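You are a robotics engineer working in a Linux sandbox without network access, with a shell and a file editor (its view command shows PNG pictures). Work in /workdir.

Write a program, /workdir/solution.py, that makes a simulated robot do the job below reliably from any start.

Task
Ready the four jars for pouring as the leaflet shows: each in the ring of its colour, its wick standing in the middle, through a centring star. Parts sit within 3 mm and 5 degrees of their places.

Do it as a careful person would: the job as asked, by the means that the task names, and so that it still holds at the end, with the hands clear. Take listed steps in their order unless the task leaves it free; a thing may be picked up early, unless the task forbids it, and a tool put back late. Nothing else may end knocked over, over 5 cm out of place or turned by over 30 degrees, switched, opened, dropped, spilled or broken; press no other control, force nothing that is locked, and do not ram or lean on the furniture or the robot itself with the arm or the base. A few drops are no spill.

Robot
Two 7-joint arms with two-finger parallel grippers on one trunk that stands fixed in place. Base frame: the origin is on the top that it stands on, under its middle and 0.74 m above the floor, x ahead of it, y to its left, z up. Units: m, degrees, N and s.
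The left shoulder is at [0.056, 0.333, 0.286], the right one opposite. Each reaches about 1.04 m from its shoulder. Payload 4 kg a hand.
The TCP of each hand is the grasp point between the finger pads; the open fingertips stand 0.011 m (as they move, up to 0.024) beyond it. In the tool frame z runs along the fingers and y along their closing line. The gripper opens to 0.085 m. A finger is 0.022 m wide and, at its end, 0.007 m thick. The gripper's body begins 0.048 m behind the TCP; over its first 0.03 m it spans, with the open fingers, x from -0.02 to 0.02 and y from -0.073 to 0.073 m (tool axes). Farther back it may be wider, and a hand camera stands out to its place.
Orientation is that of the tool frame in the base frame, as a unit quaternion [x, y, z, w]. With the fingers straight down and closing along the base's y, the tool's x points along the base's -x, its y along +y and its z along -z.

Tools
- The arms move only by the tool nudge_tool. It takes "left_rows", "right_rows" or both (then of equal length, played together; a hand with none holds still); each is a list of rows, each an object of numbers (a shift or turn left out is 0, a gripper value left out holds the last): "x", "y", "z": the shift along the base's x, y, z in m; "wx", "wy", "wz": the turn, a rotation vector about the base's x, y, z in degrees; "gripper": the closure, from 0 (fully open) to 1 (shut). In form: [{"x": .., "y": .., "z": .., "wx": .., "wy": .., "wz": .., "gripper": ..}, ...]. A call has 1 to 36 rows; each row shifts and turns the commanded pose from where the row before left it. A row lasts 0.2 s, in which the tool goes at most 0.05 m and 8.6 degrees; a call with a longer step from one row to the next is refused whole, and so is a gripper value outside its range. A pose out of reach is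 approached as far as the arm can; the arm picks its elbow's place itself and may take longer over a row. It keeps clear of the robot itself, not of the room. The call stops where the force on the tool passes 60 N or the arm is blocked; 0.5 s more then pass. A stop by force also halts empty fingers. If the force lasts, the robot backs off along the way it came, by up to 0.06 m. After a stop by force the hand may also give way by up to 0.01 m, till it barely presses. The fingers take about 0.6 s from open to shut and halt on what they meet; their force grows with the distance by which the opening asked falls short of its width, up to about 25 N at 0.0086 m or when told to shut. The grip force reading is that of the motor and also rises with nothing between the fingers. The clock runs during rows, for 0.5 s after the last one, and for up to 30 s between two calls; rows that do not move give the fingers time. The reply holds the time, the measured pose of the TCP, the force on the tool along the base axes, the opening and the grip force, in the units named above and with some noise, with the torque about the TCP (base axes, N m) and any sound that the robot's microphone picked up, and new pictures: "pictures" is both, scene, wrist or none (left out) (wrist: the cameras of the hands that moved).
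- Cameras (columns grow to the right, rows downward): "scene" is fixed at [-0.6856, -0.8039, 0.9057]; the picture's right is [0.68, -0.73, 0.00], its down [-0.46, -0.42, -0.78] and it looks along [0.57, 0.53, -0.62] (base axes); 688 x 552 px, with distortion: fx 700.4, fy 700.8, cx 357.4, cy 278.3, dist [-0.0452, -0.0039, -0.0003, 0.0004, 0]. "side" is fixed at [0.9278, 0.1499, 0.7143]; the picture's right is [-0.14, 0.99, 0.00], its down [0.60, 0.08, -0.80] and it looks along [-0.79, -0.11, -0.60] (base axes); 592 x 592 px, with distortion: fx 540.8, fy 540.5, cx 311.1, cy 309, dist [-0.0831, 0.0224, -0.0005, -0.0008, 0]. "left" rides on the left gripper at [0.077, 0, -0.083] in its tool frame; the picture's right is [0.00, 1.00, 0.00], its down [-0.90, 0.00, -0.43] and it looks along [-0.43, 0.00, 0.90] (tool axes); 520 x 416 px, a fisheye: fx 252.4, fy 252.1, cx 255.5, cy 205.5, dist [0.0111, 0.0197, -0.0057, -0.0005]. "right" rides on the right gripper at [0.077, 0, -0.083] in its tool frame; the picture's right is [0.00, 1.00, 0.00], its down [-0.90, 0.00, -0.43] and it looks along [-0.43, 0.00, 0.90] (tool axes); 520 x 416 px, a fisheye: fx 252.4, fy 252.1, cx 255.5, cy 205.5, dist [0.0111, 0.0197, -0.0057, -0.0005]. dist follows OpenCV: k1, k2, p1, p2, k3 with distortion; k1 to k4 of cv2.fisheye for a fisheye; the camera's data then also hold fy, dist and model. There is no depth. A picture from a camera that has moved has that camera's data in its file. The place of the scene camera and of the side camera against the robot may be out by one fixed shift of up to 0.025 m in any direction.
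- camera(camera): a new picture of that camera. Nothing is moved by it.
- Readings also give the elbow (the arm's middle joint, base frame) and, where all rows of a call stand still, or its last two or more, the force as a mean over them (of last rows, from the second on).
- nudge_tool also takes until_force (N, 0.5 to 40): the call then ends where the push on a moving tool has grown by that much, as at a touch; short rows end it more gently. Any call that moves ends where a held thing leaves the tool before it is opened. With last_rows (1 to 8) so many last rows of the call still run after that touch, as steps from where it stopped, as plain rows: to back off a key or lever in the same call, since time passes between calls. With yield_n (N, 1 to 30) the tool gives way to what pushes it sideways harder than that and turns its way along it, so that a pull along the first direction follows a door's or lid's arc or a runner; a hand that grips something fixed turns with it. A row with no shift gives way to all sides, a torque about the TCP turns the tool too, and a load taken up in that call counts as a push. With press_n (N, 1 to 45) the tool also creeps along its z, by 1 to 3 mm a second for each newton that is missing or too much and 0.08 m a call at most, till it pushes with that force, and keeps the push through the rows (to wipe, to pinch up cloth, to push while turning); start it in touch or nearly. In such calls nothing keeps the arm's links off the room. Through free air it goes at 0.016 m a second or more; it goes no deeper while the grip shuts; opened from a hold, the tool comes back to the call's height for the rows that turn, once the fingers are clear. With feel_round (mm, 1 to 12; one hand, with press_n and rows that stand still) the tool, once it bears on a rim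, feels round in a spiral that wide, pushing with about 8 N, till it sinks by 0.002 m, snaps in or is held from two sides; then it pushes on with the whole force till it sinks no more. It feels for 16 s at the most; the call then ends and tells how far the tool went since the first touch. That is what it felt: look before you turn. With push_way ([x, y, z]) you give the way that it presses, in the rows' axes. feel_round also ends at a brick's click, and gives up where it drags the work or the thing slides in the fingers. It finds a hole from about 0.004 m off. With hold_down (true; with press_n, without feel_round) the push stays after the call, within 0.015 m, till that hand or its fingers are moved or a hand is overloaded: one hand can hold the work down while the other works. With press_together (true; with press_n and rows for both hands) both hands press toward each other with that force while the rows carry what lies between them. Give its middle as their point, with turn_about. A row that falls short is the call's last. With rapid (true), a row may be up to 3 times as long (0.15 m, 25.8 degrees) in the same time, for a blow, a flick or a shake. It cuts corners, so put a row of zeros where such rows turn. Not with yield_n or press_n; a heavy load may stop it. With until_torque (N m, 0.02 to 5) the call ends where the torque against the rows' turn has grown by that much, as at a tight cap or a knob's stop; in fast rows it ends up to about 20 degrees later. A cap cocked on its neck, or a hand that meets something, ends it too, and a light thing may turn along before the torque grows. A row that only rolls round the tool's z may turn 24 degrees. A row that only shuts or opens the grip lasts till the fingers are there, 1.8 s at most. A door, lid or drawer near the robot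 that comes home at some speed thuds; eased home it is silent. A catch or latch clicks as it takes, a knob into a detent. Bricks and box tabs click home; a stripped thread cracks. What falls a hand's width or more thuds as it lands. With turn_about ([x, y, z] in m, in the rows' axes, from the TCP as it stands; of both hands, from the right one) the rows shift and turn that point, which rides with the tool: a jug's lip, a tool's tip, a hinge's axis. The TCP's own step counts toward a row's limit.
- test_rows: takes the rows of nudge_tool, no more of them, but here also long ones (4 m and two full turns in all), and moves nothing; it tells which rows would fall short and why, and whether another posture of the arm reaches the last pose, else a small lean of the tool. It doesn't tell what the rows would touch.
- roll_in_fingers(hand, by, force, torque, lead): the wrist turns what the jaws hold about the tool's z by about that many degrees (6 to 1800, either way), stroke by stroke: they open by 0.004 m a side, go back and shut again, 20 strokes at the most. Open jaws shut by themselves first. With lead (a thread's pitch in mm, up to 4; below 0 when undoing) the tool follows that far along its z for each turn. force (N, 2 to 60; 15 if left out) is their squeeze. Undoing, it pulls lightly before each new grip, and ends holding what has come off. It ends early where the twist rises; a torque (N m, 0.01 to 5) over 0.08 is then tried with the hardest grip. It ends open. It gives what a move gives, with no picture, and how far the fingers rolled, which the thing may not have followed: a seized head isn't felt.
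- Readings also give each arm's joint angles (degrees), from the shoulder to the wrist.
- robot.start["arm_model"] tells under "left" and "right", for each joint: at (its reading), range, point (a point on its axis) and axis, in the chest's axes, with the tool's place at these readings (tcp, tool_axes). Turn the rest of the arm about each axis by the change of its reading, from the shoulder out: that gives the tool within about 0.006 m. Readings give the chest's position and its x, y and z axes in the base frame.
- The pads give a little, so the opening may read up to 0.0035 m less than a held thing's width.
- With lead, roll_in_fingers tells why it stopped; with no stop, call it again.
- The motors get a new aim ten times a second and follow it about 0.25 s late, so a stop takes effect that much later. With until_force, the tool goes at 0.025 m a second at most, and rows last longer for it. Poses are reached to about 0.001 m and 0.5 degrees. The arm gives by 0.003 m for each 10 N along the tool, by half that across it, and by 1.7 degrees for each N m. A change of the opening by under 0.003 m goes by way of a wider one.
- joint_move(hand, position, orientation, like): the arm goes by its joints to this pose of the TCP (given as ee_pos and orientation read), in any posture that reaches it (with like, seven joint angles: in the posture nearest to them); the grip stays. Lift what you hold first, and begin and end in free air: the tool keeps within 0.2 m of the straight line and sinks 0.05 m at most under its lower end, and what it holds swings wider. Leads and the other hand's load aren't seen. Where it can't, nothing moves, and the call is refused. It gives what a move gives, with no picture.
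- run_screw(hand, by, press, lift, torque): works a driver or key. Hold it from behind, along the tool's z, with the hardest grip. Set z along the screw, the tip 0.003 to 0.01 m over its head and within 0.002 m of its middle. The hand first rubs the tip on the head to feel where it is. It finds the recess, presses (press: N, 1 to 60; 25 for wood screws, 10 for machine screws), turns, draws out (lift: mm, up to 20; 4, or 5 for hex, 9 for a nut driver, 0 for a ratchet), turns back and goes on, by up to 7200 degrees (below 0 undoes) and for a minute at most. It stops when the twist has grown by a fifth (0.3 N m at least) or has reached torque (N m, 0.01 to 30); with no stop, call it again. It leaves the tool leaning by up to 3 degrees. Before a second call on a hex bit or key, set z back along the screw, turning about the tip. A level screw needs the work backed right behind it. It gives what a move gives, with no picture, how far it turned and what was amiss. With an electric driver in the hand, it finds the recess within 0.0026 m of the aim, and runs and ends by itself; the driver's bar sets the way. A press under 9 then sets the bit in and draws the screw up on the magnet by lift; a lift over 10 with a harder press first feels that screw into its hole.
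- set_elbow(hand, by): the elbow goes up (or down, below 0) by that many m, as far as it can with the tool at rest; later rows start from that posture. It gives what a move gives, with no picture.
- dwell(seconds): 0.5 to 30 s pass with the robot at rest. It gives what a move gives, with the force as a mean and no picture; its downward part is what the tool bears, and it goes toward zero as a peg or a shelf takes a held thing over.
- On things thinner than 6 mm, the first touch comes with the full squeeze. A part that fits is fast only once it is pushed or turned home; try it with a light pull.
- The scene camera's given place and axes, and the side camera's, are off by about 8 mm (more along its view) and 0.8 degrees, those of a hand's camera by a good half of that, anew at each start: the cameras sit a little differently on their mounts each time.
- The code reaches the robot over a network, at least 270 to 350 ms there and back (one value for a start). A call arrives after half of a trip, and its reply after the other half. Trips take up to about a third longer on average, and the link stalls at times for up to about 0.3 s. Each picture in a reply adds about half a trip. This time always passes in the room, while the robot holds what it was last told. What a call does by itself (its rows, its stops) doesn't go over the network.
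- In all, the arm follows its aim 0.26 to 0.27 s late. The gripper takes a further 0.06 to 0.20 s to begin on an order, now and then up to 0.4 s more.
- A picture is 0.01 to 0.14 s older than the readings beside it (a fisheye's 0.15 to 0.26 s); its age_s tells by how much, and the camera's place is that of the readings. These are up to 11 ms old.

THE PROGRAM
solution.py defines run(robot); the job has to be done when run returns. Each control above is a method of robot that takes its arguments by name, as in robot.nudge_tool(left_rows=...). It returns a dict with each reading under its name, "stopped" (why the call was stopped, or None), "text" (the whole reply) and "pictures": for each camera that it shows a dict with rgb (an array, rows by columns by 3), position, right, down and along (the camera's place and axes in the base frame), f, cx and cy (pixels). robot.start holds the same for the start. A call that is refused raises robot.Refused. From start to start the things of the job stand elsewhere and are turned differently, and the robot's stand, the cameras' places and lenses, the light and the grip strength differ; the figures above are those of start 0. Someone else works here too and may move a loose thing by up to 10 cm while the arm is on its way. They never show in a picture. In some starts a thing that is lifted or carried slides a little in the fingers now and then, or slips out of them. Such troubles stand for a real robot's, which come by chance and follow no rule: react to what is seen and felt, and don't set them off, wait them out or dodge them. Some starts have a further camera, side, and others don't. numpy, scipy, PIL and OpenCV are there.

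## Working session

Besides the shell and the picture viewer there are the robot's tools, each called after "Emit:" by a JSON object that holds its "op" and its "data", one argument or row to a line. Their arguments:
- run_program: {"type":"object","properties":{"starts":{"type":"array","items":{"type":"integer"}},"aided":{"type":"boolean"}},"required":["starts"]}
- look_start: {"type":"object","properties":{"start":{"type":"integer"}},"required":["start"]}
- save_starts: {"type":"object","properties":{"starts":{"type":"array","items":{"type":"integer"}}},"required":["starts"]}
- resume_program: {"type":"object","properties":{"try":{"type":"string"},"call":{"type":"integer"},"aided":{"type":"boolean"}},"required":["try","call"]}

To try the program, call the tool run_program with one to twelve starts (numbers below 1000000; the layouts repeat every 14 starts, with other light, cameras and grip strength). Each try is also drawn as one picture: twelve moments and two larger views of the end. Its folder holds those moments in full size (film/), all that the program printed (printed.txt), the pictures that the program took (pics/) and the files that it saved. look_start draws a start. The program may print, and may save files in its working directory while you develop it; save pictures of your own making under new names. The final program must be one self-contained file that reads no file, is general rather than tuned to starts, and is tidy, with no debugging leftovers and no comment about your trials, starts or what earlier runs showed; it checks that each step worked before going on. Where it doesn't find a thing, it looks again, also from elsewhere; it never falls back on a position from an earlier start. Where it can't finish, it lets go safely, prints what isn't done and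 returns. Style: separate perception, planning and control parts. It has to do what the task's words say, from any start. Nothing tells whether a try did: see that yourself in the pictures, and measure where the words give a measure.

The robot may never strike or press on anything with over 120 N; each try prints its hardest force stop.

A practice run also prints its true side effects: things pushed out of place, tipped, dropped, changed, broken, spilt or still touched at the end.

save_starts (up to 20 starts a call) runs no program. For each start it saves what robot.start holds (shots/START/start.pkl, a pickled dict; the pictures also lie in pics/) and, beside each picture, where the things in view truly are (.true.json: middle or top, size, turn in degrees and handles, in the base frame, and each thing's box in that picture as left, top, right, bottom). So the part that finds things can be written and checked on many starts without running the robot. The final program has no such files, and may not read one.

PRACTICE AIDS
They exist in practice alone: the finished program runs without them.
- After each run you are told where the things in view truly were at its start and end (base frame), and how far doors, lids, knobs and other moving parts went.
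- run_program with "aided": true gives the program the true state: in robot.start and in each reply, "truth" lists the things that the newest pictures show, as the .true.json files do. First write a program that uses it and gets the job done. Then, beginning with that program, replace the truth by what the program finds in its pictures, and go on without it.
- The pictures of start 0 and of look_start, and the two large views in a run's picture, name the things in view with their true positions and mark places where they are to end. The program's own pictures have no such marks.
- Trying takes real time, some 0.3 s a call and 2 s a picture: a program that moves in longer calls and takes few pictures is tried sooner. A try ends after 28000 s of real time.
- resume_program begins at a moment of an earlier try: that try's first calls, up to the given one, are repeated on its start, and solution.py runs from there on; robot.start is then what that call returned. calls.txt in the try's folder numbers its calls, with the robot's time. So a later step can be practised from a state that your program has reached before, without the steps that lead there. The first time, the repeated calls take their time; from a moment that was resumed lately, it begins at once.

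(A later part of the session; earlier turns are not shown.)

```bash
cd /workdir && cat dev/p2_planning.py dev/p3_control.py
```

```text
# ======================================================================================
# Planning
# ======================================================================================
# A pose is an array [x, y, z, heading, lean] of the TCP; the closing line always stays level.

WRIST_RANGE = (0.265, 0.705)        # distance from the shoulder
TWIST_LIMIT = 140.0                 # of the heading, against the direction from the shoulder
CLUTTER_TOP = 0.28                  # away from the work, things as tall as the leaflet may stand
MAST = [((0, 0, 0.0), (0, 0, 0.04), 0.055), ((0, 0, 0.1), (-0.21, 0, 1.1), 0.028),
        ((0.058, 0.018, 0.098), (-0.11, 0.018, 0.108), 0.025), ((0.058, -0.018, 0.098), (-0.11, -0.018, 0.108), 0.025)]
ROUTE_GAP = 0.018
HOVER = 0.155                       # height of the TCP from which an empty hand comes down
HEADINGS = np.arange(-180.0, 180.0, 10.0)
LEANS = np.arange(-60.0, 85.0, 4.0)
PICK_OPENING = {"jar": 0.080, "wick": 0.026, "star": 0.038}
RELEASE_OPENING = {kind: width + 0.013 for kind, width in GRIP_WIDTH.items()}


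def pose_of(position, heading, lean):
    heading, lean = np.broadcast_arrays(heading, lean)
    position = np.broadcast_to(position, heading.shape + (3,))
    return np.concatenate([position, heading[..., None], lean[..., None]], -1)


def axes_of(pose):
    return tool_axes(pose[..., 3], pose[..., 4])


def raised(pose, by):
    return pose + np.array([0, 0, by, 0, 0])


def hand_balls(opening):
    """Balls [x, y, z, radius] that cover the hand and its cameras, in the tool frame."""
    half, tip = opening / 2, fingertip(opening)
    knuckle, joint = np.array([0, 0.05 + half / 4, -0.063, 0.019]), np.array([0, half + 0.022, tip - 0.045, 0.013])
    finger = [[x, half + r, tip - back, r + 0.001] for x in (-0.007, 0.007)
              for back, r in ((0.005, 0.004), (0.016, 0.007), (0.032, 0.007))]
    finger = np.array(finger + [knuckle, joint, (knuckle + joint) / 2, [0.055, 0.025, -0.165, 0.03]])
    body = [[0, 0, -0.085, 0.04], [0, 0, -0.125, 0.046], [0.085, 0, -0.097, 0.025], [-0.055, 0, -0.1, 0.025]]
    body += [[0, 0, z, 0.054] for z in (-0.175, -0.22, -0.265, -0.31)]
    return np.vstack([finger, finger * [1, -1, 1, 1], body])


def part_balls(part):
    """Balls that cover a part, in the frame that the part is given in."""
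    if part.kind == "jar":
        local = [[*(toward(a) * 0.017 + UP * z), 0.013] for a in range(0, 360, 60) for z in (0.009, 0.031, 0.053)]
    elif part.kind == "wick":
        local = [[0, 0, 0.003, TAB_RADIUS]] + [[0, 0, z, 0.005] for z in np.linspace(0.02, 0.091, 7)]
    else:
        local = [[0, 0, 0.016, 0.012]] + [[*(toward(a) * 0.027 + UP * 0.006), 0.009] for a in SPOKES]
    local = np.array(local)
    return np.column_stack([part.pos + local[:, :3] @ part.axes.T, local[:, 3]])


class Planner:
    """Chooses poses and routes for one arm among the things as they now stand."""

    def __init__(self, shoulder, other_arm, work_areas, jig, parts):
        self.shoulder = shoulder
        self.work_areas = work_areas
        self.rods = [(np.array(a, float), np.array(b, float), r) for a, b, r in MAST]
        self.rods += [(a, b, 0.065) for a, b in zip(other_arm, other_arm[1:])]
        foot = shoulder * [1, 1, 0]
        socket = foot - [0.035, 0, 0]
        self.small_rods = [(foot, shoulder + UP * 0.02, 0.062), (socket, socket + UP * 0.06, 0.05)]
        self.posts = [(ring_centre(jig, colour), 0, RING_OUTER, RING_TOP) for colour in COLOURS] if jig else []
        for part in parts:
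            if part.tilt < 15 and part.kind != "wick":
                radii = (0, STAR_RADIUS) if part.kind == "star" else (JAR_BORE, JAR_RADIUS)
                self.posts.append((part.pos, *radii, part.pos[2] + HEIGHT[part.kind]))
            else:
                radius = {"jar": JAR_RADIUS, "wick": 0.004, "star": STAR_RADIUS}[part.kind]
                self.small_rods.append((part.pos, part.at(HEIGHT[part.kind]), radius))

    def wrist(self, poses):
        return poses[..., :3] - axes_of(poses)[..., 2] * HAND_LENGTH

    def twist(self, poses):
        return wrap(poses[..., 3] - bearing(self.wrist(poses) - self.shoulder))

    def highest_elbow(self, poses):
        span = self.wrist(poses) - self.shoulder
        length = np.linalg.norm(span, axis=-1, keepdims=True)
        way = span / length
        along = np.minimum((UPPER_ARM ** 2 - FOREARM ** 2 + length ** 2) / (2 * length), UPPER_ARM)
        return self.shoulder + way * along + unit(UP - way * way[..., 2:]) * np.sqrt(UPPER_ARM ** 2 - along ** 2)

    def spare_reach(self, poses):
        length = np.linalg.norm(self.wrist(poses) - self.shoulder, axis=-1)
        return np.minimum(length - WRIST_RANGE[0], WRIST_RANGE[1] - length)

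    def _room(self, points):
        """Distance to the mast, the other arm and whatever may stand round the work."""
        flat = points * [1, 1, 0]
        outside = np.min([segment_distance(flat, a * [1, 1, 0], b * [1, 1, 0]) - r for a, b, r in self.work_areas]
                         + [np.ones(points.shape[:-1])], axis=0)
        clutter = np.maximum(points[..., 2] - CLUTTER_TOP, 0.5 * points[..., 2] - 0.87 * outside)
        return np.min([clutter] + [segment_distance(points, a, b) - r for a, b, r in self.rods], axis=0)

    def distance(self, points):
        """Distance from points to the nearest obstacle other than the bench."""
        gaps = [self._room(points)] + [segment_distance(points, a, b) - r for a, b, r in self.small_rods]
        for centre, bore, radius, top in self.posts:
            away, above = level_distance(points, centre), points[..., 2] - top
            beside = np.maximum(away - radius, bore - away)
            gaps.append(np.where((beside > 0) & (above > 0), np.hypot(beside, above), np.maximum(beside, above)))
        return np.min(gaps, axis=0)

    def clearance(self, poses, balls):
        """The smallest gap that the arm, the hand and its load leave at each pose."""
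        centres = poses[..., None, :3] + balls[:, :3] @ np.swapaxes(axes_of(poses), -1, -2)
        hand = (self.distance(centres) - balls[:, 3]).min(-1)
        bench = (centres[..., 2] - balls[:, 3] - BOARD_TOP)[..., balls[:, 2] < -0.04].min(-1)
        elbow, wrist = self.highest_elbow(poses), self.wrist(poses)
        links = [self.shoulder + (elbow - self.shoulder) * s for s in (0.4, 0.6, 0.8, 1.0)]
        links += [elbow + (wrist - elbow) * s for s in (0.25, 0.5, 0.75)]
        return np.min([hand, bench, self._room(np.stack(links, -2)).min(-1) - 0.052], axis=0)

    def cost(self, poses, opening, rises=(0.0,), slack=0.0):
        """How awkward each pose is, with those straight above it; infinite where it cannot be taken."""
        stack = np.stack([raised(poses, rise) for rise in rises])
        gap, spare = self.clearance(stack, hand_balls(opening)).min(0), self.spare_reach(stack).min(0)
        twist = np.abs(self.twist(poses))
        cost = (np.abs(poses[..., 4]) / 25 + (twist / 130) ** 2 + 4 * np.clip(1 - gap / 0.03, 0, 1) ** 2
                + np.clip(1 - spare / 0.035, 0, 1) ** 2)
        return np.where((gap > 0.005 - slack) & (spare > -slack) & (twist < TWIST_LIMIT + 2000 * slack), cost, np.inf)

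    def viewpoints(self, target, distance, start, others=(), slant=(0, 35)):
        """Poses that show the target to the hand camera, best first: near `start`, and unlike the other views."""
        heading, lean, sight = (grid.ravel() for grid in np.meshgrid(HEADINGS, LEANS[np.abs(LEANS) < 50], (-6, 2, 10, 18)))
        eyes = target - distance * tool_axes(heading, lean - sight)[..., 2]
        poses = pose_of(eyes - tool_axes(heading, lean) @ CAMERA_IN_TOOL, heading, lean)
        cost = self.cost(poses, FULL_OPENING) + np.abs(sight - 8) / 25 + np.abs(self.twist(poses) - self.twist(start)) / 200
        cost[(np.abs(lean - sight) < slant[0]) | (np.abs(lean - sight) > slant[1]) | (poses[:, 2] < HOVER - 0.01)] = np.inf
        for view in others:
            cost += 3 * np.clip(1 - np.abs(wrap(heading - bearing(view.tool[1][:, 0]))) / 90, 0, 1)
            cost += 4 * np.clip(1 - level_distance(eyes, view.eye) / (0.45 * distance), 0, 1)
        return best_poses(poses, cost)

    def picks(self, part, goal):
        """Poses that take a part so that it can be set at its goal, best first."""
        heading, lean = np.meshgrid(HEADINGS + (part.yaw - goal.yaw if part.tilt < 12 else bearing(part.axes[:, 2])), LEANS)
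        picks = grip_pose(part, heading, lean)
        cost = self.cost(picks, PICK_OPENING[part.kind], (0, 0.05, 0.1))
        askew = np.abs(toward(heading + 90) @ part.axes[:, 2])
        cost += np.where(askew < 0.2, 15 * askew, np.inf)
        places = grip_pose(goal, *np.meshgrid(HEADINGS, LEANS))
        place_cost, place_twist = self.cost(places, RELEASE_OPENING[part.kind], (0, 0.05, 0.1)), self.twist(places)
        pitch = np.degrees(np.arctan2(toward(heading) @ part.axes[:, 2], part.axes[2, 2]))
        row = np.round((lean + pitch - LEANS[0]) / (LEANS[1] - LEANS[0])).astype(int)
        cost[(row < 0) | (row >= len(LEANS))] = np.inf
        row = row.clip(0, len(LEANS) - 1)
        onward = place_cost[row] + np.abs(place_twist[row] - self.twist(picks)[..., None]) / 200
        if part.kind == "star":
            onward[np.abs(wrap(HEADINGS - heading[..., None] + part.yaw - goal.yaw, 120)) > 5] = np.inf
        return best_poses(picks.reshape(-1, 5), (cost + onward.min(-1)).ravel())

    def places(self, held, goal):
        """Poses that set a held part at its goal, best first."""
        poses = np.array([place_pose(held, goal, heading) for heading in HEADINGS])
        return best_poses(poses, self.cost(poses, RELEASE_OPENING[held.kind], (0, 0.05, 0.1), slack=0.005))

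    def _polar(self, pose, twist):
        span = self.wrist(pose) - self.shoulder
        return np.array([bearing(span), np.hypot(span[0], span[1]), pose[2], twist, pose[4]])

    def _from_polar(self, states):
        heading, lean = states[..., 0] + states[..., 3], states[..., 4]
        wrist = self.shoulder + toward(states[..., 0]) * states[..., 1:2]
        position = wrist + tool_axes(heading, lean)[..., 2] * HAND_LENGTH
        position[..., 2] = states[..., 2]
        return pose_of(position, heading, lean)

    def routes(self, start, twist, goal, balls):
        """Yields clear ways (arrays of poses) round the shoulder, the shortest first, from a lazily checked roadmap."""
        first = self._polar(start, twist + wrap(self.twist(start) - twist))
        last = self._polar(goal, self.twist(goal))
        last[0] = first[0] + wrap(last[0] - first[0])
        ends = np.array([start, goal])
        end_gaps = self.clearance(ends, balls) - 0.003
        least_spare = min(-0.005, self.spare_reach(ends).min() - 0.002)

        def clear(poses):
            away = np.linalg.norm(poses[:, None, :3] - ends[:, :3], axis=-1)
            needed = np.minimum(ROUTE_GAP, (end_gaps + 0.2 * np.maximum(away - 0.05, 0)).min(1))
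            return (self.spare_reach(poses) >= least_spare) & (self.clearance(poses, balls) >= needed)

        low, high = np.minimum(first, last), np.maximum(first, last)
        stops = [end + [0, 0, rise, 0, 0] for end in (first, last) for rise in np.arange(0.02, 0.25, 0.02)]
        box = low - [5, low[1] / 2, 0, 70, 10], high + [5, 0.06, 0.16, 70, 15]
        stops = np.vstack([stops, np.random.default_rng(0).uniform(*box, (1200, 5))])
        stops = stops[clear(self._from_polar(stops)) & (np.abs(stops[:, 3]) <= max(TWIST_LIMIT, abs(first[3])))]
        stops = np.vstack([first, last, stops[:250]])
        step = np.array([np.degrees(0.015 / high[1]), 0.015, 0.012, 8, 3])
        lengths = np.linalg.norm((stops[:, None] - stops) / step, axis=-1) + 0.5
        legs = {}
        for _ in range(1500):
            total, before = dijkstra(lengths, indices=0, return_predecessors=True)
            if not np.isfinite(total[1]):
                return
            hops = [(before[1], 1)]
            while hops[0][0]:
                hops.insert(0, (before[hops[0][0]], hops[0][0]))
            for a, b in set(hops) - set(legs):
                legs[a, b] = self._from_polar(np.linspace(stops[a], stops[b], int(lengths[a, b]) + 2)[1:])
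                if not clear(legs[a, b]).all():
                    lengths[a, b] = lengths[b, a] = np.inf
            if all(np.isfinite(lengths[hop]) for hop in hops):
                yield np.vstack([legs[hop] for hop in hops])
                lengths[max(hops, key=lambda hop: lengths[hop])] = np.inf


def best_poses(poses, cost):
    """A few of the cheapest poses that differ from each other."""
    chosen = []
    while len(chosen) < 8 and np.isfinite(cost.min()):
        chosen.append(poses[cost.argmin()])
        cost = np.where((np.abs(wrap(poses[:, 3:] - chosen[-1][3:])) < [25, 10]).all(1), np.inf, cost)
    return chosen


def grip_pose(part, heading, lean):
    """Where the TCP goes to hold a part, with the fingertips clear of what is under them."""
    along = tool_axes(heading, lean)[..., 2]
    tips = hold_point(part) + along * {"jar": 0.016, "wick": 0.015, "star": 0.007}[part.kind]
    floor = part.at(SPOKE_TOP)[2] if part.kind == "star" else (part.pos + HULLS[part.kind] @ part.axes.T)[:, 2].min()
    lacking = np.maximum(0, floor + 0.002 + FINGER_HALF * np.hypot(along[..., 0], along[..., 1]) - tips[..., 2])
    back = fingertip(GRIP_WIDTH[part.kind]) + lacking / np.maximum(-along[..., 2], 0.5)
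    return pose_of(tips - along * back[..., None], heading, lean)


def place_pose(held, goal, heading):
    """The pose, near a heading, at which a part (given in the tool frame) stands upright at its goal."""
    lean = np.degrees(np.arctan2(held.axes[0, 2], -held.axes[2, 2]))
    if held.kind == "star":
        heading = heading + wrap(goal.yaw - bearing(tool_axes(heading, lean) @ held.axes[:, 0]), 120)
    return pose_of(goal.pos - tool_axes(heading, lean) @ held.pos, heading, lean)


def over(pose):
    """The pose lifted to where the fingers pass over every standing part."""
    return raised(pose, max(HOVER - pose[2], 0.05))


# ======================================================================================
# Control
# ======================================================================================

ROW_KEYS = ("x", "y", "z", "wx", "wy", "wz")
ROWS_PER_CALL = 36
STRIDE, CARRY_STRIDE = 0.045, 0.03  # of a row, with an empty hand and with a load
STILL = {"x": 0.0}


class Arm:
    """One arm with its gripper and its camera."""

    def __init__(self, robot, side, readings):
        self.robot, self.side, self.readings = robot, side, readings
        model = robot.start["arm_model"][side]
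        self.shoulder = np.add(robot.start["chest position"], [*model["point"][0][:2], model["point"][1][2]])
        self.roll_sign = np.sign(np.dot(model["axis"][6], np.subtract(model["point"][6], model["tcp"])))
        camera = View(robot.start["pictures"][side])
        self.mount = np.concatenate([(camera.eye - self.position) @ self.axes,
                                     turn_between(np.eye(3), self.axes.T @ camera.axes)])

    def read(self, name):
        return np.array(self.readings[f"{self.side}_{name}"], float)

    @property
    def position(self):
        return self.read("ee_pos")

    @property
    def axes(self):
        return Rotation.from_quat(self.read("orientation")).as_matrix()

    @property
    def pose(self):
        heading = bearing(np.cross(UP, self.axes[:, 1]))
        along = self.axes[:, 2]
        return pose_of(self.position, heading, np.degrees(np.arctan2(along @ toward(heading), -along[2])))

    @property
    def twist(self):
        return self.roll_sign * self.read("joint angles")[6]

    @property
    def opening(self):
        return float(self.read("grip_width"))

    def skeleton(self):
        wrist = self.position - self.axes[:, 2] * HAND_LENGTH
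        camera = self.position + self.axes @ CAMERA_IN_TOOL
        return [self.shoulder * [1, 1, 0], self.shoulder, self.read("elbow"), wrist, self.position, camera]

    def _call(self, tool, **arguments):
        try:
            reply = getattr(self.robot, tool)(**arguments)
        except self.robot.Refused as refusal:
            raise Setback(f"{tool} was refused: {refusal}") from refusal
        self.readings.update(reply)
        return reply

    def rows(self, way, stride=STRIDE):
        """Rows that follow the poses from where the tool is, evenly and within a row's limits."""
        way = np.vstack([self.pose, way])
        way[:, 3] = np.unwrap(way[:, 3], period=360)
        steps = np.diff(way, axis=0)
        effort = np.maximum(np.linalg.norm(steps[:, :3], axis=1) / stride, np.linalg.norm(steps[:, 3:], axis=1) / 7.8)
        done = np.concatenate([[0], np.cumsum(effort + 1e-9)])
        marks = np.linspace(0, done[-1], int(np.ceil(done[-1])) + 1)[1:]
        roll = turn_between(self.axes, axes_of(way[0]))
        roll *= min(1 / len(marks), 0.7 / (np.linalg.norm(roll) + 1e-9))
        rows, last = [], way[0]
        for mark in marks:
            pose = np.array([np.interp(mark, done, column) for column in way.T])
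            rotation = turn_between(axes_of(last), axes_of(pose)) + yawed(pose[3] - way[0, 3]) @ roll
            rows.append(dict(zip(ROW_KEYS, map(float, [*(pose - last)[:3], *rotation]))))
            last = pose
        return rows

    def play(self, rows, **options):
        """Plays the rows; returns why they were stopped, or None."""
        for first in range(0, len(rows), ROWS_PER_CALL):
            reply = self._call("nudge_tool", **{f"{self.side}_rows": rows[first:first + ROWS_PER_CALL]}, **options)
            if reply["stopped"]:
                return reply["stopped"]
        return None

    def share_in_reach(self, way):
        """How much of a way the arm can follow from its present posture: 1 if all of it."""
        rows = self.rows(way)
        merged = []
        for group in np.array_split(np.array([[row[key] for key in ROW_KEYS] for row in rows]),
                                    min(len(rows), ROWS_PER_CALL)):
            rotation = np.eye(3)
            for step in group:
                rotation = turn(step[3:]) @ rotation
            merged.append(dict(zip(ROW_KEYS, map(float, [*group[:, :3].sum(0), *turn_between(np.eye(3), rotation)]))))
        short = re.search(r"fall short\D*(\d+)", self._call("test_rows", **{f"{self.side}_rows": merged})["text"])
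        return (int(short[1]) - 1) / len(merged) if short else 1

    def follow(self, way, opening=None, stride=STRIDE):
        rows = self.rows(way, stride)
        if opening is not None:
            rows[0]["gripper"] = 1 - opening / FULL_OPENING
        stopped = self.play(rows)
        if stopped:
            raise Setback(stopped)

    def rise(self, by, stride=0.025):
        self.follow(raised(self.pose, by), stride=stride)

    def feel(self, pose, force, stride):
        """Goes straight toward a pose; tells whether it touched something on the way."""
        return self.play(self.rows(pose, stride), until_force=force) is not None

    def settle(self, point, target, tolerance=0.0006):
        """Brings a point of the tool frame over a target, closer than one move does."""
        for _ in range(4):
            error = target - self.position - self.axes @ point
            if np.hypot(error[0], error[1]) < tolerance:
                return
            error *= min(1, 0.04 / np.linalg.norm(error))
            self.play([{"x": float(error[0]), "y": float(error[1])}])

    def set_opening(self, opening):
        self.play([{"gripper": 1 - opening / FULL_OPENING}, STILL])

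    def lift_elbow(self, height):
        """Brings the elbow back up toward a height once it has sagged well below it."""
        sag = height - self.read("elbow")[2]
        if sag > 0.04:
            with suppress(Setback):
                self._call("set_elbow", hand=self.side, by=float(sag))

    def wait(self, seconds):
        self._call("dwell", seconds=seconds)

    def look(self):
        picture = self._call("camera", camera=self.side)["pictures"][self.side]
        return View(picture, self.mount, (self.position, self.axes, self.opening))
```

```bash
cd /workdir && cat dev/p4_job.py
```

```text
# ======================================================================================
# The job
# ======================================================================================

KINDS = ("jar", "wick", "star")     # in the leaflet's order
SEAT = {"jar": 0.0, "wick": JAR_FLOOR, "star": JAR_HEIGHT - LUG_HEIGHT}     # over the jig's plate
ENTRY = {"jar": RING_TOP - PLATE_TOP, "wick": JAR_HEIGHT - JAR_FLOOR,       # over the seat: where a part can first catch
         "star": JAR_FLOOR + WICK_HEIGHT - JAR_HEIGHT}
HOME = {"jar": 0.008, "wick": 0.035, "star": 0.0045}                        # and from where it finds its seat alone
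OFFSET_LIMIT = {"jar": 0.003, "wick": 0.002, "star": 0.0022}
YAW_LIMIT = 3.0
ATTEMPTS = 5


class Job:
    """What is known of the bench, and the steps that change it."""

    def __init__(self, robot):
        self.robot = robot
        readings = dict(robot.start)
        self.arm, self.idle_arm = Arm(robot, "right", readings), Arm(robot, "left", readings)
        self.jig, self.boards = None, []
        self.loose = []         # parts that are not in their places yet
        self.seated = {}        # parts that were seen in their places, by kind and colour
        self.spots = []         # where parts stood at first
        self.lost = 0           # parts that the last search did not find
        self.grip = None

    # ---- moving about

    def planner(self, without=None):
        parts = [part for part in [*self.loose, *self.seated.values()] if part is not without]
        areas = [(board.pos, board.pos, BOARD_RADIUS + 0.025) for board in self.boards]
        if self.jig:
            areas.append((ring_centre(self.jig, COLOURS[0]), ring_centre(self.jig, COLOURS[-1]), 0.14))
            areas += [(board.pos, self.jig.pos, 0.12) for board in self.boards]
        areas += [(part.pos, part.pos, 0.1) for part in self.loose + ([self.grip.origin] if self.grip else [])]
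        return Planner(self.arm.shoulder, self.idle_arm.skeleton(), areas, self.jig, parts)

    def travel(self, goals, opening=None):
        """Goes to the first of the poses that has a clear way; in stages, lifting the elbow, if the arm needs that."""
        arm, planner = self.arm, self.planner()
        balls = hand_balls(max(arm.opening, opening or 0))
        if self.grip:
            balls = np.vstack([balls, part_balls(self.grip.part)])
        for _ in range(4):
            stage, reached = [], None
            for goal, way in ((goal, way) for goal in goals for way in islice(planner.routes(arm.pose, arm.twist, goal, balls), 3)):
                share = arm.share_in_reach(way)
                if share == 1:
                    stage, reached = way, goal
                    break
                if len(stage) < 2:
                    stage = way[:int(0.7 * share * len(way))]
            if not len(stage):
                break
            arm.follow(stage, opening, CARRY_STRIDE if self.grip else STRIDE)
            arm.lift_elbow(planner.highest_elbow(arm.pose)[2])
            if reached is not None:
                return reached
        raise Setback("there is no clear way within reach")

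    def look_at(self, target, distance, others=(), **options):
        self.travel(self.planner().viewpoints(target, distance, self.arm.pose, others, **options),
                    None if self.grip else FULL_OPENING)
        return self.arm.look()

    def look_round(self, target, distances, views=()):
        views = list(views)
        for distance in distances:
            views.append(self.look_at(target, distance, views))
        return views

    # ---- finding things

    def choose_arm(self, places):
        """Takes the arm that is nearer to the work, and swings the other one out of its way."""
        self.arm, self.idle_arm = sorted((self.arm, self.idle_arm), key=lambda arm: max(
            [level_distance(place, arm.shoulder) for place in places], default=0))
        idle = self.idle_arm
        aside = idle.shoulder * [1, 1, 0] + 0.48 * toward(23.0 * np.sign(idle.shoulder[1])) + UP * 0.35
        idle.follow(pose_of(aside, *idle.pose[3:]))

    def find_layout(self):
        """Finds the jig and the boards, and returns a view of the jig from high above."""
        views = [View(picture) for picture in self.robot.start["pictures"].values()]
        self.jig, self.boards = spot_layout(views)
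        places = [thing.pos for thing in [self.jig, *self.boards] if thing]
        self.choose_arm(places)
        lookouts = [self.arm.shoulder * [1, 1, 0] + 0.4 * toward(-np.sign(self.arm.shoulder[1]) * angle)
                    for angle in (40.0, -20.0, 100.0, 160.0)]
        for lookout in places + lookouts:
            with suppress(Setback):
                views.append(self.look_at(lookout, 0.42))
                self.jig, self.boards = spot_layout(views)
                if self.jig and self.jig.score > 0.8 and len(self.boards) == 2:
                    return views[-1]
        raise Setback("the jig and its two boards were not found")

    def survey(self, overview):
        """Looks at the jig and each board from several sides, calibrates the camera on them and measures everything."""
        jig_views = self.look_round(self.jig.pos, (0.25, 0.25), [overview])
        self.jig = fit(jig_views[-1:], self.jig, freedoms(0.008, spin=3))
        marks = [Part("ring", ring_centre(self.jig, colour) * [1, 1, 0]) for colour in COLOURS]
        board_views = []
        for board in self.boards:
            view = self.look_at(board.pos, 0.4)
            board.pos = next((seen.pos for seen in spot_boards([view]) if level_distance(seen.pos, board.pos) < 0.12), board.pos)
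            board_views.append(self.look_round(board.pos, (0.29, 0.27), [view]))
            marks += [part for kind in ("jar", "star")
                      for part in distinct(search(board_views[-1][1], resting(kind), board.pos, BOARD_RADIUS - 0.02, 6))
                      if part.score > FOUND[kind]]
        self.arm.mount, checks = calibrate(sum(board_views, jig_views), marks, self.arm.mount)
        self.jig = fit(jig_views, self.jig, freedoms(0.003, spin=1))
        if checks < 8 or self.jig.score < FOUND["jig"]:
            raise Setback("the views of the bench do not agree")
        for board, views in zip(self.boards, board_views):
            self.note(views[1:], [resting(kind) for kind in KINDS], board.pos, BOARD_RADIUS)
        self.spots = [part.pos for part in self.loose if part.tilt < 1]

    def known(self, kind):
        return [part for part in [*self.loose, *self.seated.values()] if part.kind == kind]

    def note(self, views, models, centre, reach):
        """Forgets the loose parts that the views no longer show, and adds those that they show anew."""
        self.loose = [part for part in self.loose if not has_gone(views, part)]
        for kind in KINDS[::-1]:
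            known = self.known(kind)
            if len(known) < len(COLOURS):
                found = find_parts(views, [model for model in models if model.kind == kind], centre, reach)
                found = [part for part in found if not any(overlap(part, other) for other in known + self.loose)]
                found = found[:len(COLOURS) - len(known)]
                if kind == "jar":
                    found = name_colours(views, found, [c for c in COLOURS if c not in [jar.colour for jar in known]])
                self.loose += found

    def take_stock(self, centre, distance=0.28, reach=0.22):
        centre = centre * [1, 1, 0] + UP * BOARD_TOP
        views = self.look_round(centre, (distance, distance))
        self.note(views, [resting(kind) for kind in KINDS], centre, reach)
        self.note(views, [resting(kind, *pose) for kind in KINDS for pose in FALLEN[kind]], centre, reach)

    def all_known(self):
        return len(self.loose) + len(self.seated) + self.lost >= len(KINDS) * len(COLOURS)

    def recount(self, place):
        """Looks round a place, then over the boards and the jig and into the jars, till every part is known."""
        stations = sorted((thing.pos for thing in [self.jig, *self.boards]), key=lambda pos: level_distance(pos, place))
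        for centre, distance, reach in [(place, 0.28, 0.22)] + [(pos, 0.33, 0.29) for pos in stations]:
            if not self.all_known():
                with suppress(Setback):
                    self.take_stock(centre, distance, reach)
        for kind, colour in self.open_steps():
            if kind == "wick" and len(self.known(kind)) < len(COLOURS) and not self.all_known():
                with suppress(Setback):
                    self.inspect(kind, colour)
        self.lost = len(KINDS) * len(COLOURS) - len(self.loose) - len(self.seated)

    def check_jig(self, view):
        """Makes sure that the jig stands where it did; if not, finds it again."""
        outline = jig_outline([colour for kind, colour in self.seated if kind == "jar"])
        shown = outline[view.sees(self.jig.pos + outline[:, :3] @ self.jig.axes.T)]
        if fit([view], self.jig, freedoms(0.0007), shown).score > 0.2:
            return True
        views = self.look_round(self.jig.pos, (0.33, 0.33))
        guesses = [guess for view in views for guess in search(view, replace(self.jig, pos=np.zeros(3)), self.jig.pos, 0.13, 3, outline)]
        jig = max((fit(views, guess, freedoms(0.002, spin=1), outline) for guess in guesses), key=lambda jig: jig.score)
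        if jig.score < PRESENT:
            raise Setback("the jig is not where it was")
        self.seated = {key: part.seen_from(self.jig.pos, self.jig.axes).carried_by(jig.pos, jig.axes)
                       for key, part in self.seated.items()}
        self.jig = jig
        return False

    # ---- handling parts

    def seat(self, kind, colour):
        """A part as it is to end."""
        base = ring_centre(self.jig, colour) if kind == "jar" else self.seated["jar", colour].pos
        return Part(kind, base + UP * SEAT[kind], self.jig.axes, colour)

    def spare_spot(self, part):
        """The part as it would stand on a free place on the boards."""
        def room(spot):
            return min([segment_distance(spot, other.pos, other.at(HEIGHT[other.kind]))
                        for other in self.loose if other is not part] + [0.12])

        return Part(part.kind, max(self.spots, key=lambda spot: room(spot) - 0.05 * level_distance(spot, part.pos)),
                    self.jig.axes, part.colour)

    def held(self):
        """The held part where it now is."""
        part = self.grip.part
        if self.arm.opening < 0.4 * GRIP_WIDTH[part.kind]:
            raise Setback(f"the {part.kind} is no longer in the fingers")
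        return part.carried_by(self.arm.position, self.arm.axes)

    def in_jig(self, part):
        return min(level_distance(part.pos, ring_centre(self.jig, colour)) for colour in COLOURS) < 0.02

    def pick(self, part, goal):
        arm, kind = self.arm, part.kind
        hover = self.travel([over(pose) for pose in self.planner(part).picks(part, goal)], PICK_OPENING[kind])
        if not self.in_jig(part):
            view = arm.look()
            seen = fit([view], part, freedoms(0.0015, spin=2))
            gone = [other for other in self.loose if has_gone([view], other)]
            if seen.score < PRESENT or level_distance(seen.pos, part.pos) > 0.003:
                gone.append(part)
            if gone:
                self.loose = [other for other in self.loose if other not in gone]
                raise Setback(f"a {gone[0].kind} is not where it was")
            part.pos = (part.pos + seen.pos) / 2
        pose = grip_pose(part, *hover[3:])
        arm.follow(raised(pose, 0.02 if kind == "star" else 0.045), stride=0.025)
        arm.settle(np.zeros(3), pose[:3], 0.001)
        if not self.in_jig(part) and fit([arm.look()], part, freedoms(0.0012, 0.001)).score < PRESENT:
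            self.loose.remove(part)
            raise Setback(f"the {kind} is not where it was")
        if arm.feel(pose, 5, 0.005) and arm.position[2] > pose[2] + 0.004:
            self.loose.remove(part)
            raise Setback(f"the fingers met something above the {kind}")
        arm.set_opening(0)
        self.loose.remove(part)
        if abs(arm.opening - GRIP_WIDTH[kind]) > min(0.004, 0.7 * GRIP_WIDTH[kind]):
            raise Setback(f"the fingers did not take the {kind}")
        self.grip = Grip(arm.look(), part)
        arm.rise(0.025 + ENTRY[kind] * self.in_jig(part))
        self.held()

    def line_up(self, goal, height):
        """Follows any slip of the held part and brings it upright over its goal."""
        self.held()
        self.grip.follow(self.arm.look())
        self.arm.follow(raised(place_pose(self.grip.part, goal, self.arm.pose[3]), height), stride=0.02)

    def lower(self, goal, offset):
        """Lowers the held part by feel; returns how far over its goal it stopped."""
        arm = self.arm
        for height in (ENTRY[goal.kind] + 0.005, 0.011, -0.008)[goal.kind == "jar":]:
            arm.settle(self.grip.part.pos, goal.pos + offset)
            if arm.feel(raised(arm.pose, goal.pos[2] + height - self.held().pos[2]), 3, 0.004 if height > 0 else 0.0025):
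                break
        gap = self.held().pos[2] - goal.pos[2]
        if 0.0015 < gap < 0.012 and goal.kind != "wick":
            arm.feel(raised(arm.pose, -gap - 0.005), 10, 0.0025)
        return self.held().pos[2] - goal.pos[2]

    def carry(self, goal):
        poses = self.planner().places(self.grip.part, goal)
        self.travel([raised(pose, ENTRY[goal.kind] + 0.025) for pose in poses])
        self.held()

    def place(self, goal):
        """Sets the held part at its goal, trying a little to either side where it catches, and lets go."""
        arm, kind = self.arm, goal.kind
        for ahead, aside in ((0, 0), (0, 0), (2, 0), (-2, 0), (0, 2), (0, -2), (4, 0), (-4, 0)):
            self.line_up(goal, ENTRY[kind] + 0.015)
            gap = self.lower(goal, yawed(arm.pose[3]) @ [ahead / 1000, aside / 1000, 0])
            if gap < HOME[kind]:
                return self.let_go()
            arm.rise(max(ENTRY[kind] + 0.015 - gap, 0.01))
        raise Setback(f"the {kind} does not go down to its seat")

    def let_go(self):
        arm = self.arm
        arm.set_opening(RELEASE_OPENING[self.grip.part.kind] if self.grip else min(arm.opening + 0.013, FULL_OPENING))
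        self.grip = None
        if arm.position[2] < HOVER - 0.005:
            arm.follow(over(arm.pose), stride=0.025)

    def free_hand(self):
        """Puts back what the hand still holds, or else sets it down below, and comes up."""
        if self.grip:
            with suppress(Setback):
                origin = self.grip.origin
                goal = origin if origin.tilt < 1 and not self.in_jig(origin) else self.spare_spot(self.held())
                self.held()
                self.carry(goal)
                return self.place(goal)
            with suppress(Setback):
                self.arm.feel(raised(self.arm.pose, -self.held().pos[2] - 0.005), 3, 0.005)
        self.let_go()
        self.arm.wait(1)

    def set_aside(self, part):
        """Stands a part upright on a board."""
        goal = self.spare_spot(part)
        self.pick(part, goal)
        self.carry(goal)
        self.place(goal)
        self.recount(goal.pos)

    def inspect(self, kind, colour):
        """Looks, from up to three sides, whether a part is in its place; if it is off, it is noted as loose."""
        goal, views = self.seat(kind, colour), []
        self.seated[kind, colour] = goal
        with suppress(Setback):
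            while len(views) < 3:
                views.append(self.look_at(goal.middle, 0.2, views, slant=(4, 10) if kind == "wick" else (14, 30)))
                part = see_in_place(views[-1], goal, self.seated["jar", colour])
                if (part.score > PRESENT and level_distance(part.pos, goal.pos) < OFFSET_LIMIT[kind]
                        and abs(wrap(part.yaw - goal.yaw)) < YAW_LIMIT):
                    self.seated[kind, colour] = replace(part, pos=(part.pos + goal.pos) / 2)
                    return
        del self.seated[kind, colour]
        models = [resting(kind, tilt) for tilt in ((0, 15, 24, 33) if kind == "wick" else [0])]
        found = [part for part in find_parts(views, models, goal.pos, 0.035) if level_distance(part.pos, goal.pos) < 0.035]
        self.loose += [replace(part, colour=colour) for part in found[:1]]
        raise Setback(f"the {kind} of the {colour} ring does not sit right")

    def next_part(self, goal):
        """The loose part to bring to a goal: the nearest that suits."""
        for again in (False, True):
            if again:
                self.lost = 0
                self.recount(self.arm.position)
            suitable = [part for part in self.loose
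                        if part.kind == goal.kind and (part.kind != "jar" or part.colour == goal.colour)]
            if suitable:
                return min(suitable, key=lambda part: level_distance(part.pos, goal.pos))
        raise Setback(f"no {goal.kind} for the {goal.colour} ring was found")

    def fill(self, kind, colour):
        """Brings one part to its place and checks it there."""
        goal = self.seat(kind, colour)
        part = self.next_part(goal)
        if kind == "star" and level_distance(part.pos, goal.pos) < JAR_RADIUS:
            self.set_aside(part)
            return self.inspect("wick", colour)
        if part.tilt > 5:
            return self.set_aside(part)
        self.pick(part, goal)
        self.carry(goal)
        if not self.check_jig(self.arm.look()):
            goal = self.seat(kind, colour)
            self.carry(goal)
        self.place(goal)
        self.inspect(kind, colour)

    def open_steps(self):
        """What can be done next, in the leaflet's order and from the end of the jig that is farthest from the parts."""
        def nearness(step):
            return -sum(level_distance(part.pos, ring_centre(self.jig, step[1])) for part in self.loose if part.kind == step[0])

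        return [step for kind in KINDS for step in sorted(((kind, colour) for colour in COLOURS), key=nearness)
                if step not in self.seated and all((below, step[1]) in self.seated for below in KINDS[:KINDS.index(kind)])]

    def work(self):
        self.survey(self.find_layout())
        self.recount(self.arm.position)
        attempts, unchecked = Counter(), list(COLOURS[::-1])
        while True:
            steps = [step for step in self.open_steps() if attempts[step] < ATTEMPTS]
            try:
                if steps:
                    attempts[steps[0]] += 1
                    self.fill(*steps[0])
                elif not unchecked:
                    return
                elif ("star", colour := unchecked.pop(0)) in self.seated:
                    self.inspect("star", colour)
            except Setback as setback:
                print(f"Setback: {setback}")
                self.free_hand()
                self.recount(self.arm.position)

    def withdraw(self):
        if self.grip:
            self.free_hand()
        if self.jig:
            self.look_at(self.jig.pos, 0.4)


def run(robot):
    job = Job(robot)
    try:
        job.work()
    except Setback as setback:
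        print(f"Stopped: {setback}")
    finally:
        with suppress(Setback):
            job.withdraw()
    missing = [f"the {kind} of the {colour} ring" for kind in KINDS for colour in COLOURS if (kind, colour) not in job.seated]
    print("Not done: " + ", ".join(missing) if missing else "All four jars are ready for pouring.")
```

```bash
cd /workdir && sed -n 168,192p dev/p1_perception.py; cat dev/ev.py dev/x_drops.py dev/log.py dev/build.sh dev/data.py; ls runs | tail -15
```

```text
def circle(radius, height, count, x=0.0, wall=0.0, sense=1):
    angles = np.arange(count) * 360 / count
    return np.column_stack([toward(angles) * radius + [x, 0, height], toward(angles + 90 * sense),
                            np.tile([0, wall], (count, 1))])


def line(start, end, count, bulge=0.0):
    points = np.linspace(start, end, count)
    return np.column_stack([points, np.tile([*unit(np.subtract(end, start)), bulge, 0], (count, 1))])


def flanks(radius, low, high, count):
    return np.vstack([line(UP * low, UP * high, count, side * radius) for side in (-1, 1)])


def spokes(height):
    lines = []
    for out, side in ((toward(a), toward(a + 90) * SPOKE_HALF) for a in SPOKES):
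        root, end = out * 0.014 + UP * height, out * STAR_RADIUS + UP * height
        lines += [line(root + s, end - out * 0.001 + s, 7) for s in (side, -side)]
        lines.append(line(end - 0.6 * side, end + 0.6 * side, 3))
    return np.vstack(lines)


import os; os.environ['OPENBLAS_NUM_THREADS']='1'
import sys,glob,pickle,time,os; sys.path.insert(0,'/workdir/dev')
from data import *
exec(open('/workdir/dev/p0_head.py').read()+open('/workdir/dev/p1_perception.py').read())
np.set_printoptions(suppress=True,linewidth=200,precision=2)
KIND={'class jar':'jar','tabbed wick':'wick','centring star':'star','pouring jig':'jig'}
def tparts(truth):
    out=[]
    for t in truth:
        k=KIND.get(t['name'])
        if not k: continue
        p=np.array([*t['centre'][:2],t['foot_top_z'][0]])
        if k=='star': p-=toward(t['yaw']+90.)*.0066
        q=Part(k,p,yawed(t['yaw'])); q.ttilt=t['tilt']; out.append(q)
    return out
_a=np.arctan2(.43,.9); NOM=np.array([*CAMERA_IN_TOOL,*turn_between(np.eye(3),np.array([[0,1,0],[-np.cos(_a),0,-np.sin(_a)],[-np.sin(_a),0,np.cos(_a)]]).T)])
from multiprocessing import Pool
cv2.setNumThreads(1)
def each(f,runs=None):
    with Pool(2) as p: return p.map(f,runs or RUNS,1)
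def view(d,mount=NOM):
    r=d['rd']; return View(picture(d),mount,(np.array(r['right_ee_pos']),Rotation.from_quat(r['right_orientation']).as_matrix(),r['right_grip_width']))
RUNS=sorted(glob.glob('/workdir/runs/00[67]_*'))
MOUNT=pickle.load(open('/workdir/tmp/selfmounts.pkl','rb')) if os.path.exists('/workdir/tmp/selfmounts.pkl') else {}
def draw(v,parts,centre=None,half=60,s=4,col=(0,255,0)):
    im=cv2.resize(v.rgb[:,:,::-1],None,fx=s,fy=s,interpolation=cv2.INTER_CUBIC)
    for p in parts:
        px=traced(v,OUTLINES[p.kind],p.pos[None],p.axes[None])[0][0]
        for u in px: cv2.circle(im,tuple(((u+.5)*s-.5).round().astype(int).tolist()),1,col,-1)
    if centre is None: return im
    u,w=((v.project(centre[None])[0])*s).astype(int); H=half*s
    im=cv2.copyMakeBorder(im,H,H,H,H,0); u=np.clip(u,0,im.shape[1]-2*H); w=np.clip(w,0,im.shape[0]-2*H)
    return im[w:w+2*H,u:u+2*H]
def sheet(ims,cols,f='/workdir/tmp/c1.png'):
    ims=list(ims)
    while len(ims)%cols: ims.append(ims[0]*0)
    cv2.imwrite(f,np.vstack([np.hstack(ims[i:i+cols]) for i in range(0,len(ims),cols)]))
def mount_of(run):
    import re
    l=[l for l in open(run+'/out.txt') if ' survey [' in l][0]
    return np.array(l[l.index('[')+1:l.index(']')].split(),float)*[.001,.001,.001,1,1,1]
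def _run(robot):
    j=Job(robot); a=j.arm; j.survey(j.find_layout()); rnd=np.random.default_rng(int(abs(robot.start['left_ee_pos'][0])*1e4))
    for c in ('blue',): j.fill('jar',c)
    def views(kind,at):
        a.wait(2); V=[]
        with suppress(Setback):
            _TAG['tag']='near'; V=j.look_round(at*[1,1,0],(.28,.28))
        now=[t for t in _R.truth if _KIND.get(t['name'])==kind and not any(np.linalg.norm(np.array(t['centre'])-p.middle)<.012 for p in j.loose+list(j.seated.values())+gone)]
        print('DROP',kind,at.round(3),[(t['centre'],t['tilt']) for t in now])
        for t in now[:1]:
            c=np.array(t['centre']); gone.append(Part(kind,c-UP*HEIGHT[kind]/2))
            with suppress(Setback):
                _TAG['tag']='oblique'; W=[]
                for _ in range(2): W.append(j.look_at(c,.22,W,slant=(18,35)))
        _TAG['tag']=''
    gone=[]
    for kind in KINDS:
        for n in range(3 if kind=='jar' else 4):
            try:
                part=[p for p in j.loose if p.kind==kind][0]
                goal=Part(kind,ring_centre(j.jig,'green' if kind=='jar' else COLOURS[n])+UP*SEAT[kind],j.jig.axes)
                j.pick(part,goal); pl=j.planner()
                if kind=='jar':
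                    spot=part.pos+(goal.pos-part.pos)*rnd.uniform(.2,.7)-j.jig.axes[:,1]*rnd.uniform(0,.1); spot[2]=.09
                    P=pose_of(spot,*[g.ravel() for g in np.meshgrid(HEADINGS,[a.pose[4]+45,a.pose[4]-45])])
                    G=best_poses(P,pl.cost(P,.08,(0,.05)))
                if kind=='jar' and G: j.travel(G); a.set_opening(.07)
                else:
                    g=raised(pl.places(j.grip.part,goal)[0],ENTRY[kind]+.025)
                    way=next(pl.routes(a.pose,a.twist,g,np.vstack([hand_balls(.06),part_balls(j.grip.part)])))
                    rows=a.rows(way,.03); rows=rows[:int(rnd.uniform(.35,1)*len(rows))+2]; rows[-3]['gripper']=1-RELEASE_OPENING[kind]/.085
                    a.play(rows)
                at=a.position; j.let_go(); views(kind,at)
            except (Setback,StopIteration,IndexError) as e: print('SB',e); j.let_go()


# ---- practice only: logging wrapper
import pickle as _pickle, time as _time
class _Logged:
    def __init__(s, robot):
        s.r, s.start, s.Refused, s.log, s.clock = robot, robot.start, robot.Refused, [], 0
        s.truth = robot.start.get('truth'); s.f = open('calls_full.txt', 'w')
    def __getattr__(s, name):
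        def call(**kw):
            try:
                r = getattr(s.r, name)(**kw)
            except s.Refused as e:
                print('REFUSED', name, e, file=s.f); raise
            s.clock = r.get('clock', s.clock); s.truth = r.get('truth', s.truth)
            lean = {k: v for k, v in r.items() if k != 'pictures'}
            lean['pictures'] = {c: {k: v for k, v in p.items() if k != 'rgb'} for c, p in r['pictures'].items()}
            s.log.append((name, kw, lean, dict(_TAG)))
            h = 'left' if 'left_rows' in kw else 'right'
            extra = {k: v for k, v in r.items() if k not in s.start and 'joints allow' not in k and 'mean' not in k and not k.startswith('stopped') and k not in ('taken', 'truth')}
            print(len(s.log), name, s.clock, len(kw.get(h + '_rows', [])), {k: v for k, v in kw.items() if 'rows' not in k}, *[r.get(h + '_' + k, '') for k in ('ee_pos', 'grip_width', 'contact_force', 'joint angles', 'elbow')], (r['stopped'] or '')[:120], extra or '', _TAG.get('tag', ''), file=s.f, flush=True)
            return r
        return call
_TAG = {}
np.set_printoptions(suppress=True, linewidth=200)
_run = run
def run(robot):
    global _R
    _R = _Logged(robot); t = _time.time(); c = _time.process_time()
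    import contextlib
    try:
        with open('out.txt', 'w', buffering=1) as f, contextlib.redirect_stdout(f):
            _run(_R)
    finally:
        _pickle.dump(_R.log, open('log.pkl', 'wb'))
        print('real', round(_time.time() - t), 'cpu', round(_time.process_time() - c))
_KIND={'class jar':'jar','tabbed wick':'wick','centring star':'star','pouring jig':'jig'}
def _true():
    out=[]
    for t in _R.truth or []:
        k=_KIND.get(t['name'])
        if k:
            p=np.array([*t['centre'][:2],t['foot_top_z'][0]])
            if k=='star': p-=toward(t['yaw']+90.)*.0066
            out.append(Part(k,p,yawed(t['yaw']),score=t['tilt']))
    return out
def _d(p):
    if not isinstance(p,Part): return str(np.round(p,3)) if isinstance(p,np.ndarray) else str(p) if isinstance(p,(str,bool)) else f'{p:.4f}' if isinstance(p,float) else ''
    s=f'<{p.kind} {p.colour} {p.pos.round(4)} t{p.tilt:.0f} s{p.score:.2f}'
    T=[t for t in _true() if t.kind==p.kind]
    if T:
        t=min(T,key=lambda t:np.linalg.norm(t.pos-p.pos))
        if np.linalg.norm(t.pos-p.pos)<.06: s+=f' err{((p.pos-t.pos)*1e3).round(1)} tt{t.score}'+(f' y{wrap(p.yaw-t.yaw,120):.1f}' if p.kind in('star','jig') else '')
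    return s+'>'
def _trace(cls,name,after=lambda s,a:[]):
    f=getattr(cls,name)
    def g(s,*a,**k):
        old=_TAG.get('tag',''); _TAG['tag']=name
        try: r=f(s,*a,**k)
        except Setback: print(f'{len(_R.log)} {_R.clock} {name} FAILED',*map(_d,a)); raise
        finally: _TAG['tag']=old
        print(f'{len(_R.log)} {_R.clock} {name}',*map(_d,after(s,a)),_d(r)); return r
    setattr(cls,name,g)
_held=lambda s,a:[s.grip.part.carried_by(s.arm.position,s.arm.axes),s.arm.pose[3:].round(),s.arm.opening]
_trace(Job,'find_layout',lambda s,a:[s.jig,*s.boards]); _trace(Job,'survey',lambda s,a:[s.arm.mount*[1e3,1e3,1e3,1,1,1],s.jig]+[x for p in s.loose for x in('\n  ',p)])
_trace(Job,'take_stock',lambda s,a:[a[0]]+[x for p in s.loose for x in('\n  ',p)]); _trace(Job,'check_jig'); _trace(Job,'pick',lambda s,a:[a[0].kind,a[0].pos,s.grip.bias*1e3,s.arm.pose[3:].round()])
_trace(Job,'line_up',_held); _trace(Job,'lower'); _trace(Job,'set_aside'); _trace(Job,'free_hand'); _trace(Job,'inspect',lambda s,a:[s.seated[a]])
_sip=see_in_place
def see_in_place(v,g,j):
    p=_sip(v,g,j); print('    seen',((p.pos-g.pos)*1e3).round(1)[:2],round(wrap(p.yaw-g.yaw),1),round(p.score,2)); return p
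cd /workdir/dev; cat p0_head.py p1_perception.py p2_planning.py p3_control.py p4_job.py "$@" > ../solution.py
import pickle,glob,os,cv2,numpy as np,json
def load(run,cam='right'):
    """list of dicts: picture (with rgb), tag, truth, readings, held, file"""
    log=pickle.load(open(f'{run}/log.pkl','rb'))
    files=sorted([f for f in glob.glob(f'{run}/pics/*_{cam}.png') if not os.path.basename(f).startswith('000_')],key=lambda f:int(os.path.basename(f).split('_')[0]))
    out=[];rd={}
    for n,(name,kw,r,tag) in enumerate(log):
        rd={**rd,**r}
        if cam in r['pictures']:
            f=files[len(out)]
            out.append(dict(meta=r['pictures'][cam],file=f,tag=tag.get('tag',''),held=tag.get('held'),truth=r.get('truth'),rd=rd,n=n+1,tags=tag))
    return out
def picture(d): return {**d['meta'],'rgb':cv2.imread(d['file'])[:,:,::-1].copy()}
007_start6
009_start0
009_start7
010_start0
010_start18
010_start23
010_start27
010_start6
010_start7
011_start30
011_start33
011_start35
011_start36
011_start38
011_start41
```

```bash
cd /workdir && grep -h DROP runs/011_start*/out.txt | cut -c1-220
```

```text
DROP jar [-0.09  -0.32   0.091] [([-0.052, -0.353, 0.031], 0)]
DROP jar [-0.046 -0.277  0.091] [([-0.007, -0.298, 0.031], 0)]
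DROP jar [-0.108 -0.277  0.092] [([-0.077, -0.296, 0.031], 0)]
DROP wick [ 0.129 -0.002  0.196] [([0.145, 0.077, 0.006], 95)]
DROP wick [ 0.006 -0.155  0.188] [([-0.023, -0.159, 0.029], 84)]
DROP wick [ 0.119 -0.087  0.187] [([0.129, -0.105, 0.02], 95)]
DROP wick [ 0.149 -0.019  0.192] [([0.185, 0.044, 0.048], 0)]
DROP star [ 0.074 -0.051  0.212] [([0.069, -0.048, 0.022], 122)]
DROP star [ 0.099 -0.139  0.194] [([0.129, -0.171, 0.013], 180)]
DROP star [0.183 0.037 0.175] [([0.195, 0.07, 0.018], 11)]
DROP star [ 0.152 -0.031  0.161] [([0.167, 0.011, 0.017], 16)]
DROP jar [ 0.68  -0.081  0.088] [([0.731, -0.072, 0.031], 0), ([0.851, -0.277, 0.04], 0)]
DROP jar [ 0.659 -0.068  0.09 ] [([0.851, -0.277, 0.04], 0), ([0.687, -0.112, 0.031], 0)]
DROP wick [0.516 0.064 0.158] [([0.473, 0.128, 0.048], 0)]
DROP wick [ 0.49  -0.031  0.188] [([0.409, -0.081, 0.006], 95)]
DROP wick [0.37  0.06  0.145] [([0.336, 0.031, 0.006], 95)]
DROP wick [0.399 0.117 0.192] [([0.361, 0.159, 0.057], 0)]
DROP star [0.524 0.06  0.136] [([0.479, 0.135, 0.013], 0)]
DROP star [0.483 0.043 0.167] [([0.529, 0.065, 0.013], 180)]
DROP star [0.339 0.128 0.131] [([0.341, 0.12, 0.018], 11)]
DROP star [0.331 0.19  0.121] [([0.27, 0.243, 0.022], 0)]
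DROP jar [ 0.615 -0.052  0.09 ] [([0.687, 0.006, 0.031], 0), ([0.808, -0.234, 0.04], 0)]
DROP jar [ 0.592 -0.11   0.09 ] [([0.808, -0.234, 0.04], 0), ([0.622, -0.132, 0.027], 90)]
DROP wick [ 0.518 -0.026  0.16 ] [([0.394, -0.021, 0.006], 95)]
DROP wick [0.431 0.018 0.175] [([0.331, 0.024, 0.006], 95)]
DROP wick [0.465 0.088 0.192] [([0.491, 0.188, 0.006], 95)]
DROP wick [0.416 0.106 0.186] [([0.379, 0.213, 0.01], 90)]
DROP star [0.482 0.138 0.153] [([0.473, 0.185, 0.013], 0)]
DROP star [ 0.53  -0.013  0.171] [([0.494, 0.025, 0.035], 13)]
DROP star [0.43  0.083 0.16 ] [([0.344, 0.133, 0.013], 180)]
DROP star [0.396 0.152 0.146] [([0.358, 0.201, 0.022], 0)]
DROP jar [ 0.608 -0.051  0.09 ] [([0.652, -0.021, 0.031], 0)]
DROP jar [ 0.704 -0.057  0.09 ] [([0.655, -0.005, 0.031], 0), ([0.708, -0.021, 0.031], 0)]
DROP jar [ 0.683 -0.071  0.089] [([0.717, -0.01, 0.031], 0), ([0.635, -0.119, 0.027], 90)]
DROP wick [ 0.487 -0.032  0.17 ] [([0.378, -0.007, 0.006], 95)]
DROP wick [0.403 0.06  0.146] [([0.34, 0.108, 0.048], 0)]
DROP wick [0.48  0.027 0.187] [([0.529, 0.098, 0.048], 0)]
DROP wick [0.442 0.098 0.187] [([0.382, 0.182, 0.011], 89)]
DROP star [0.525 0.022 0.152] [([0.561, 0.079, 0.012], 132)]
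DROP star [0.447 0.107 0.153] [([0.398, 0.139, 0.024], 17)]
DROP star [0.413 0.145 0.145] [([0.369, 0.198, 0.022], 0)]
DROP star [0.298 0.177 0.127] [([0.248, 0.179, 0.022], 0)]
```

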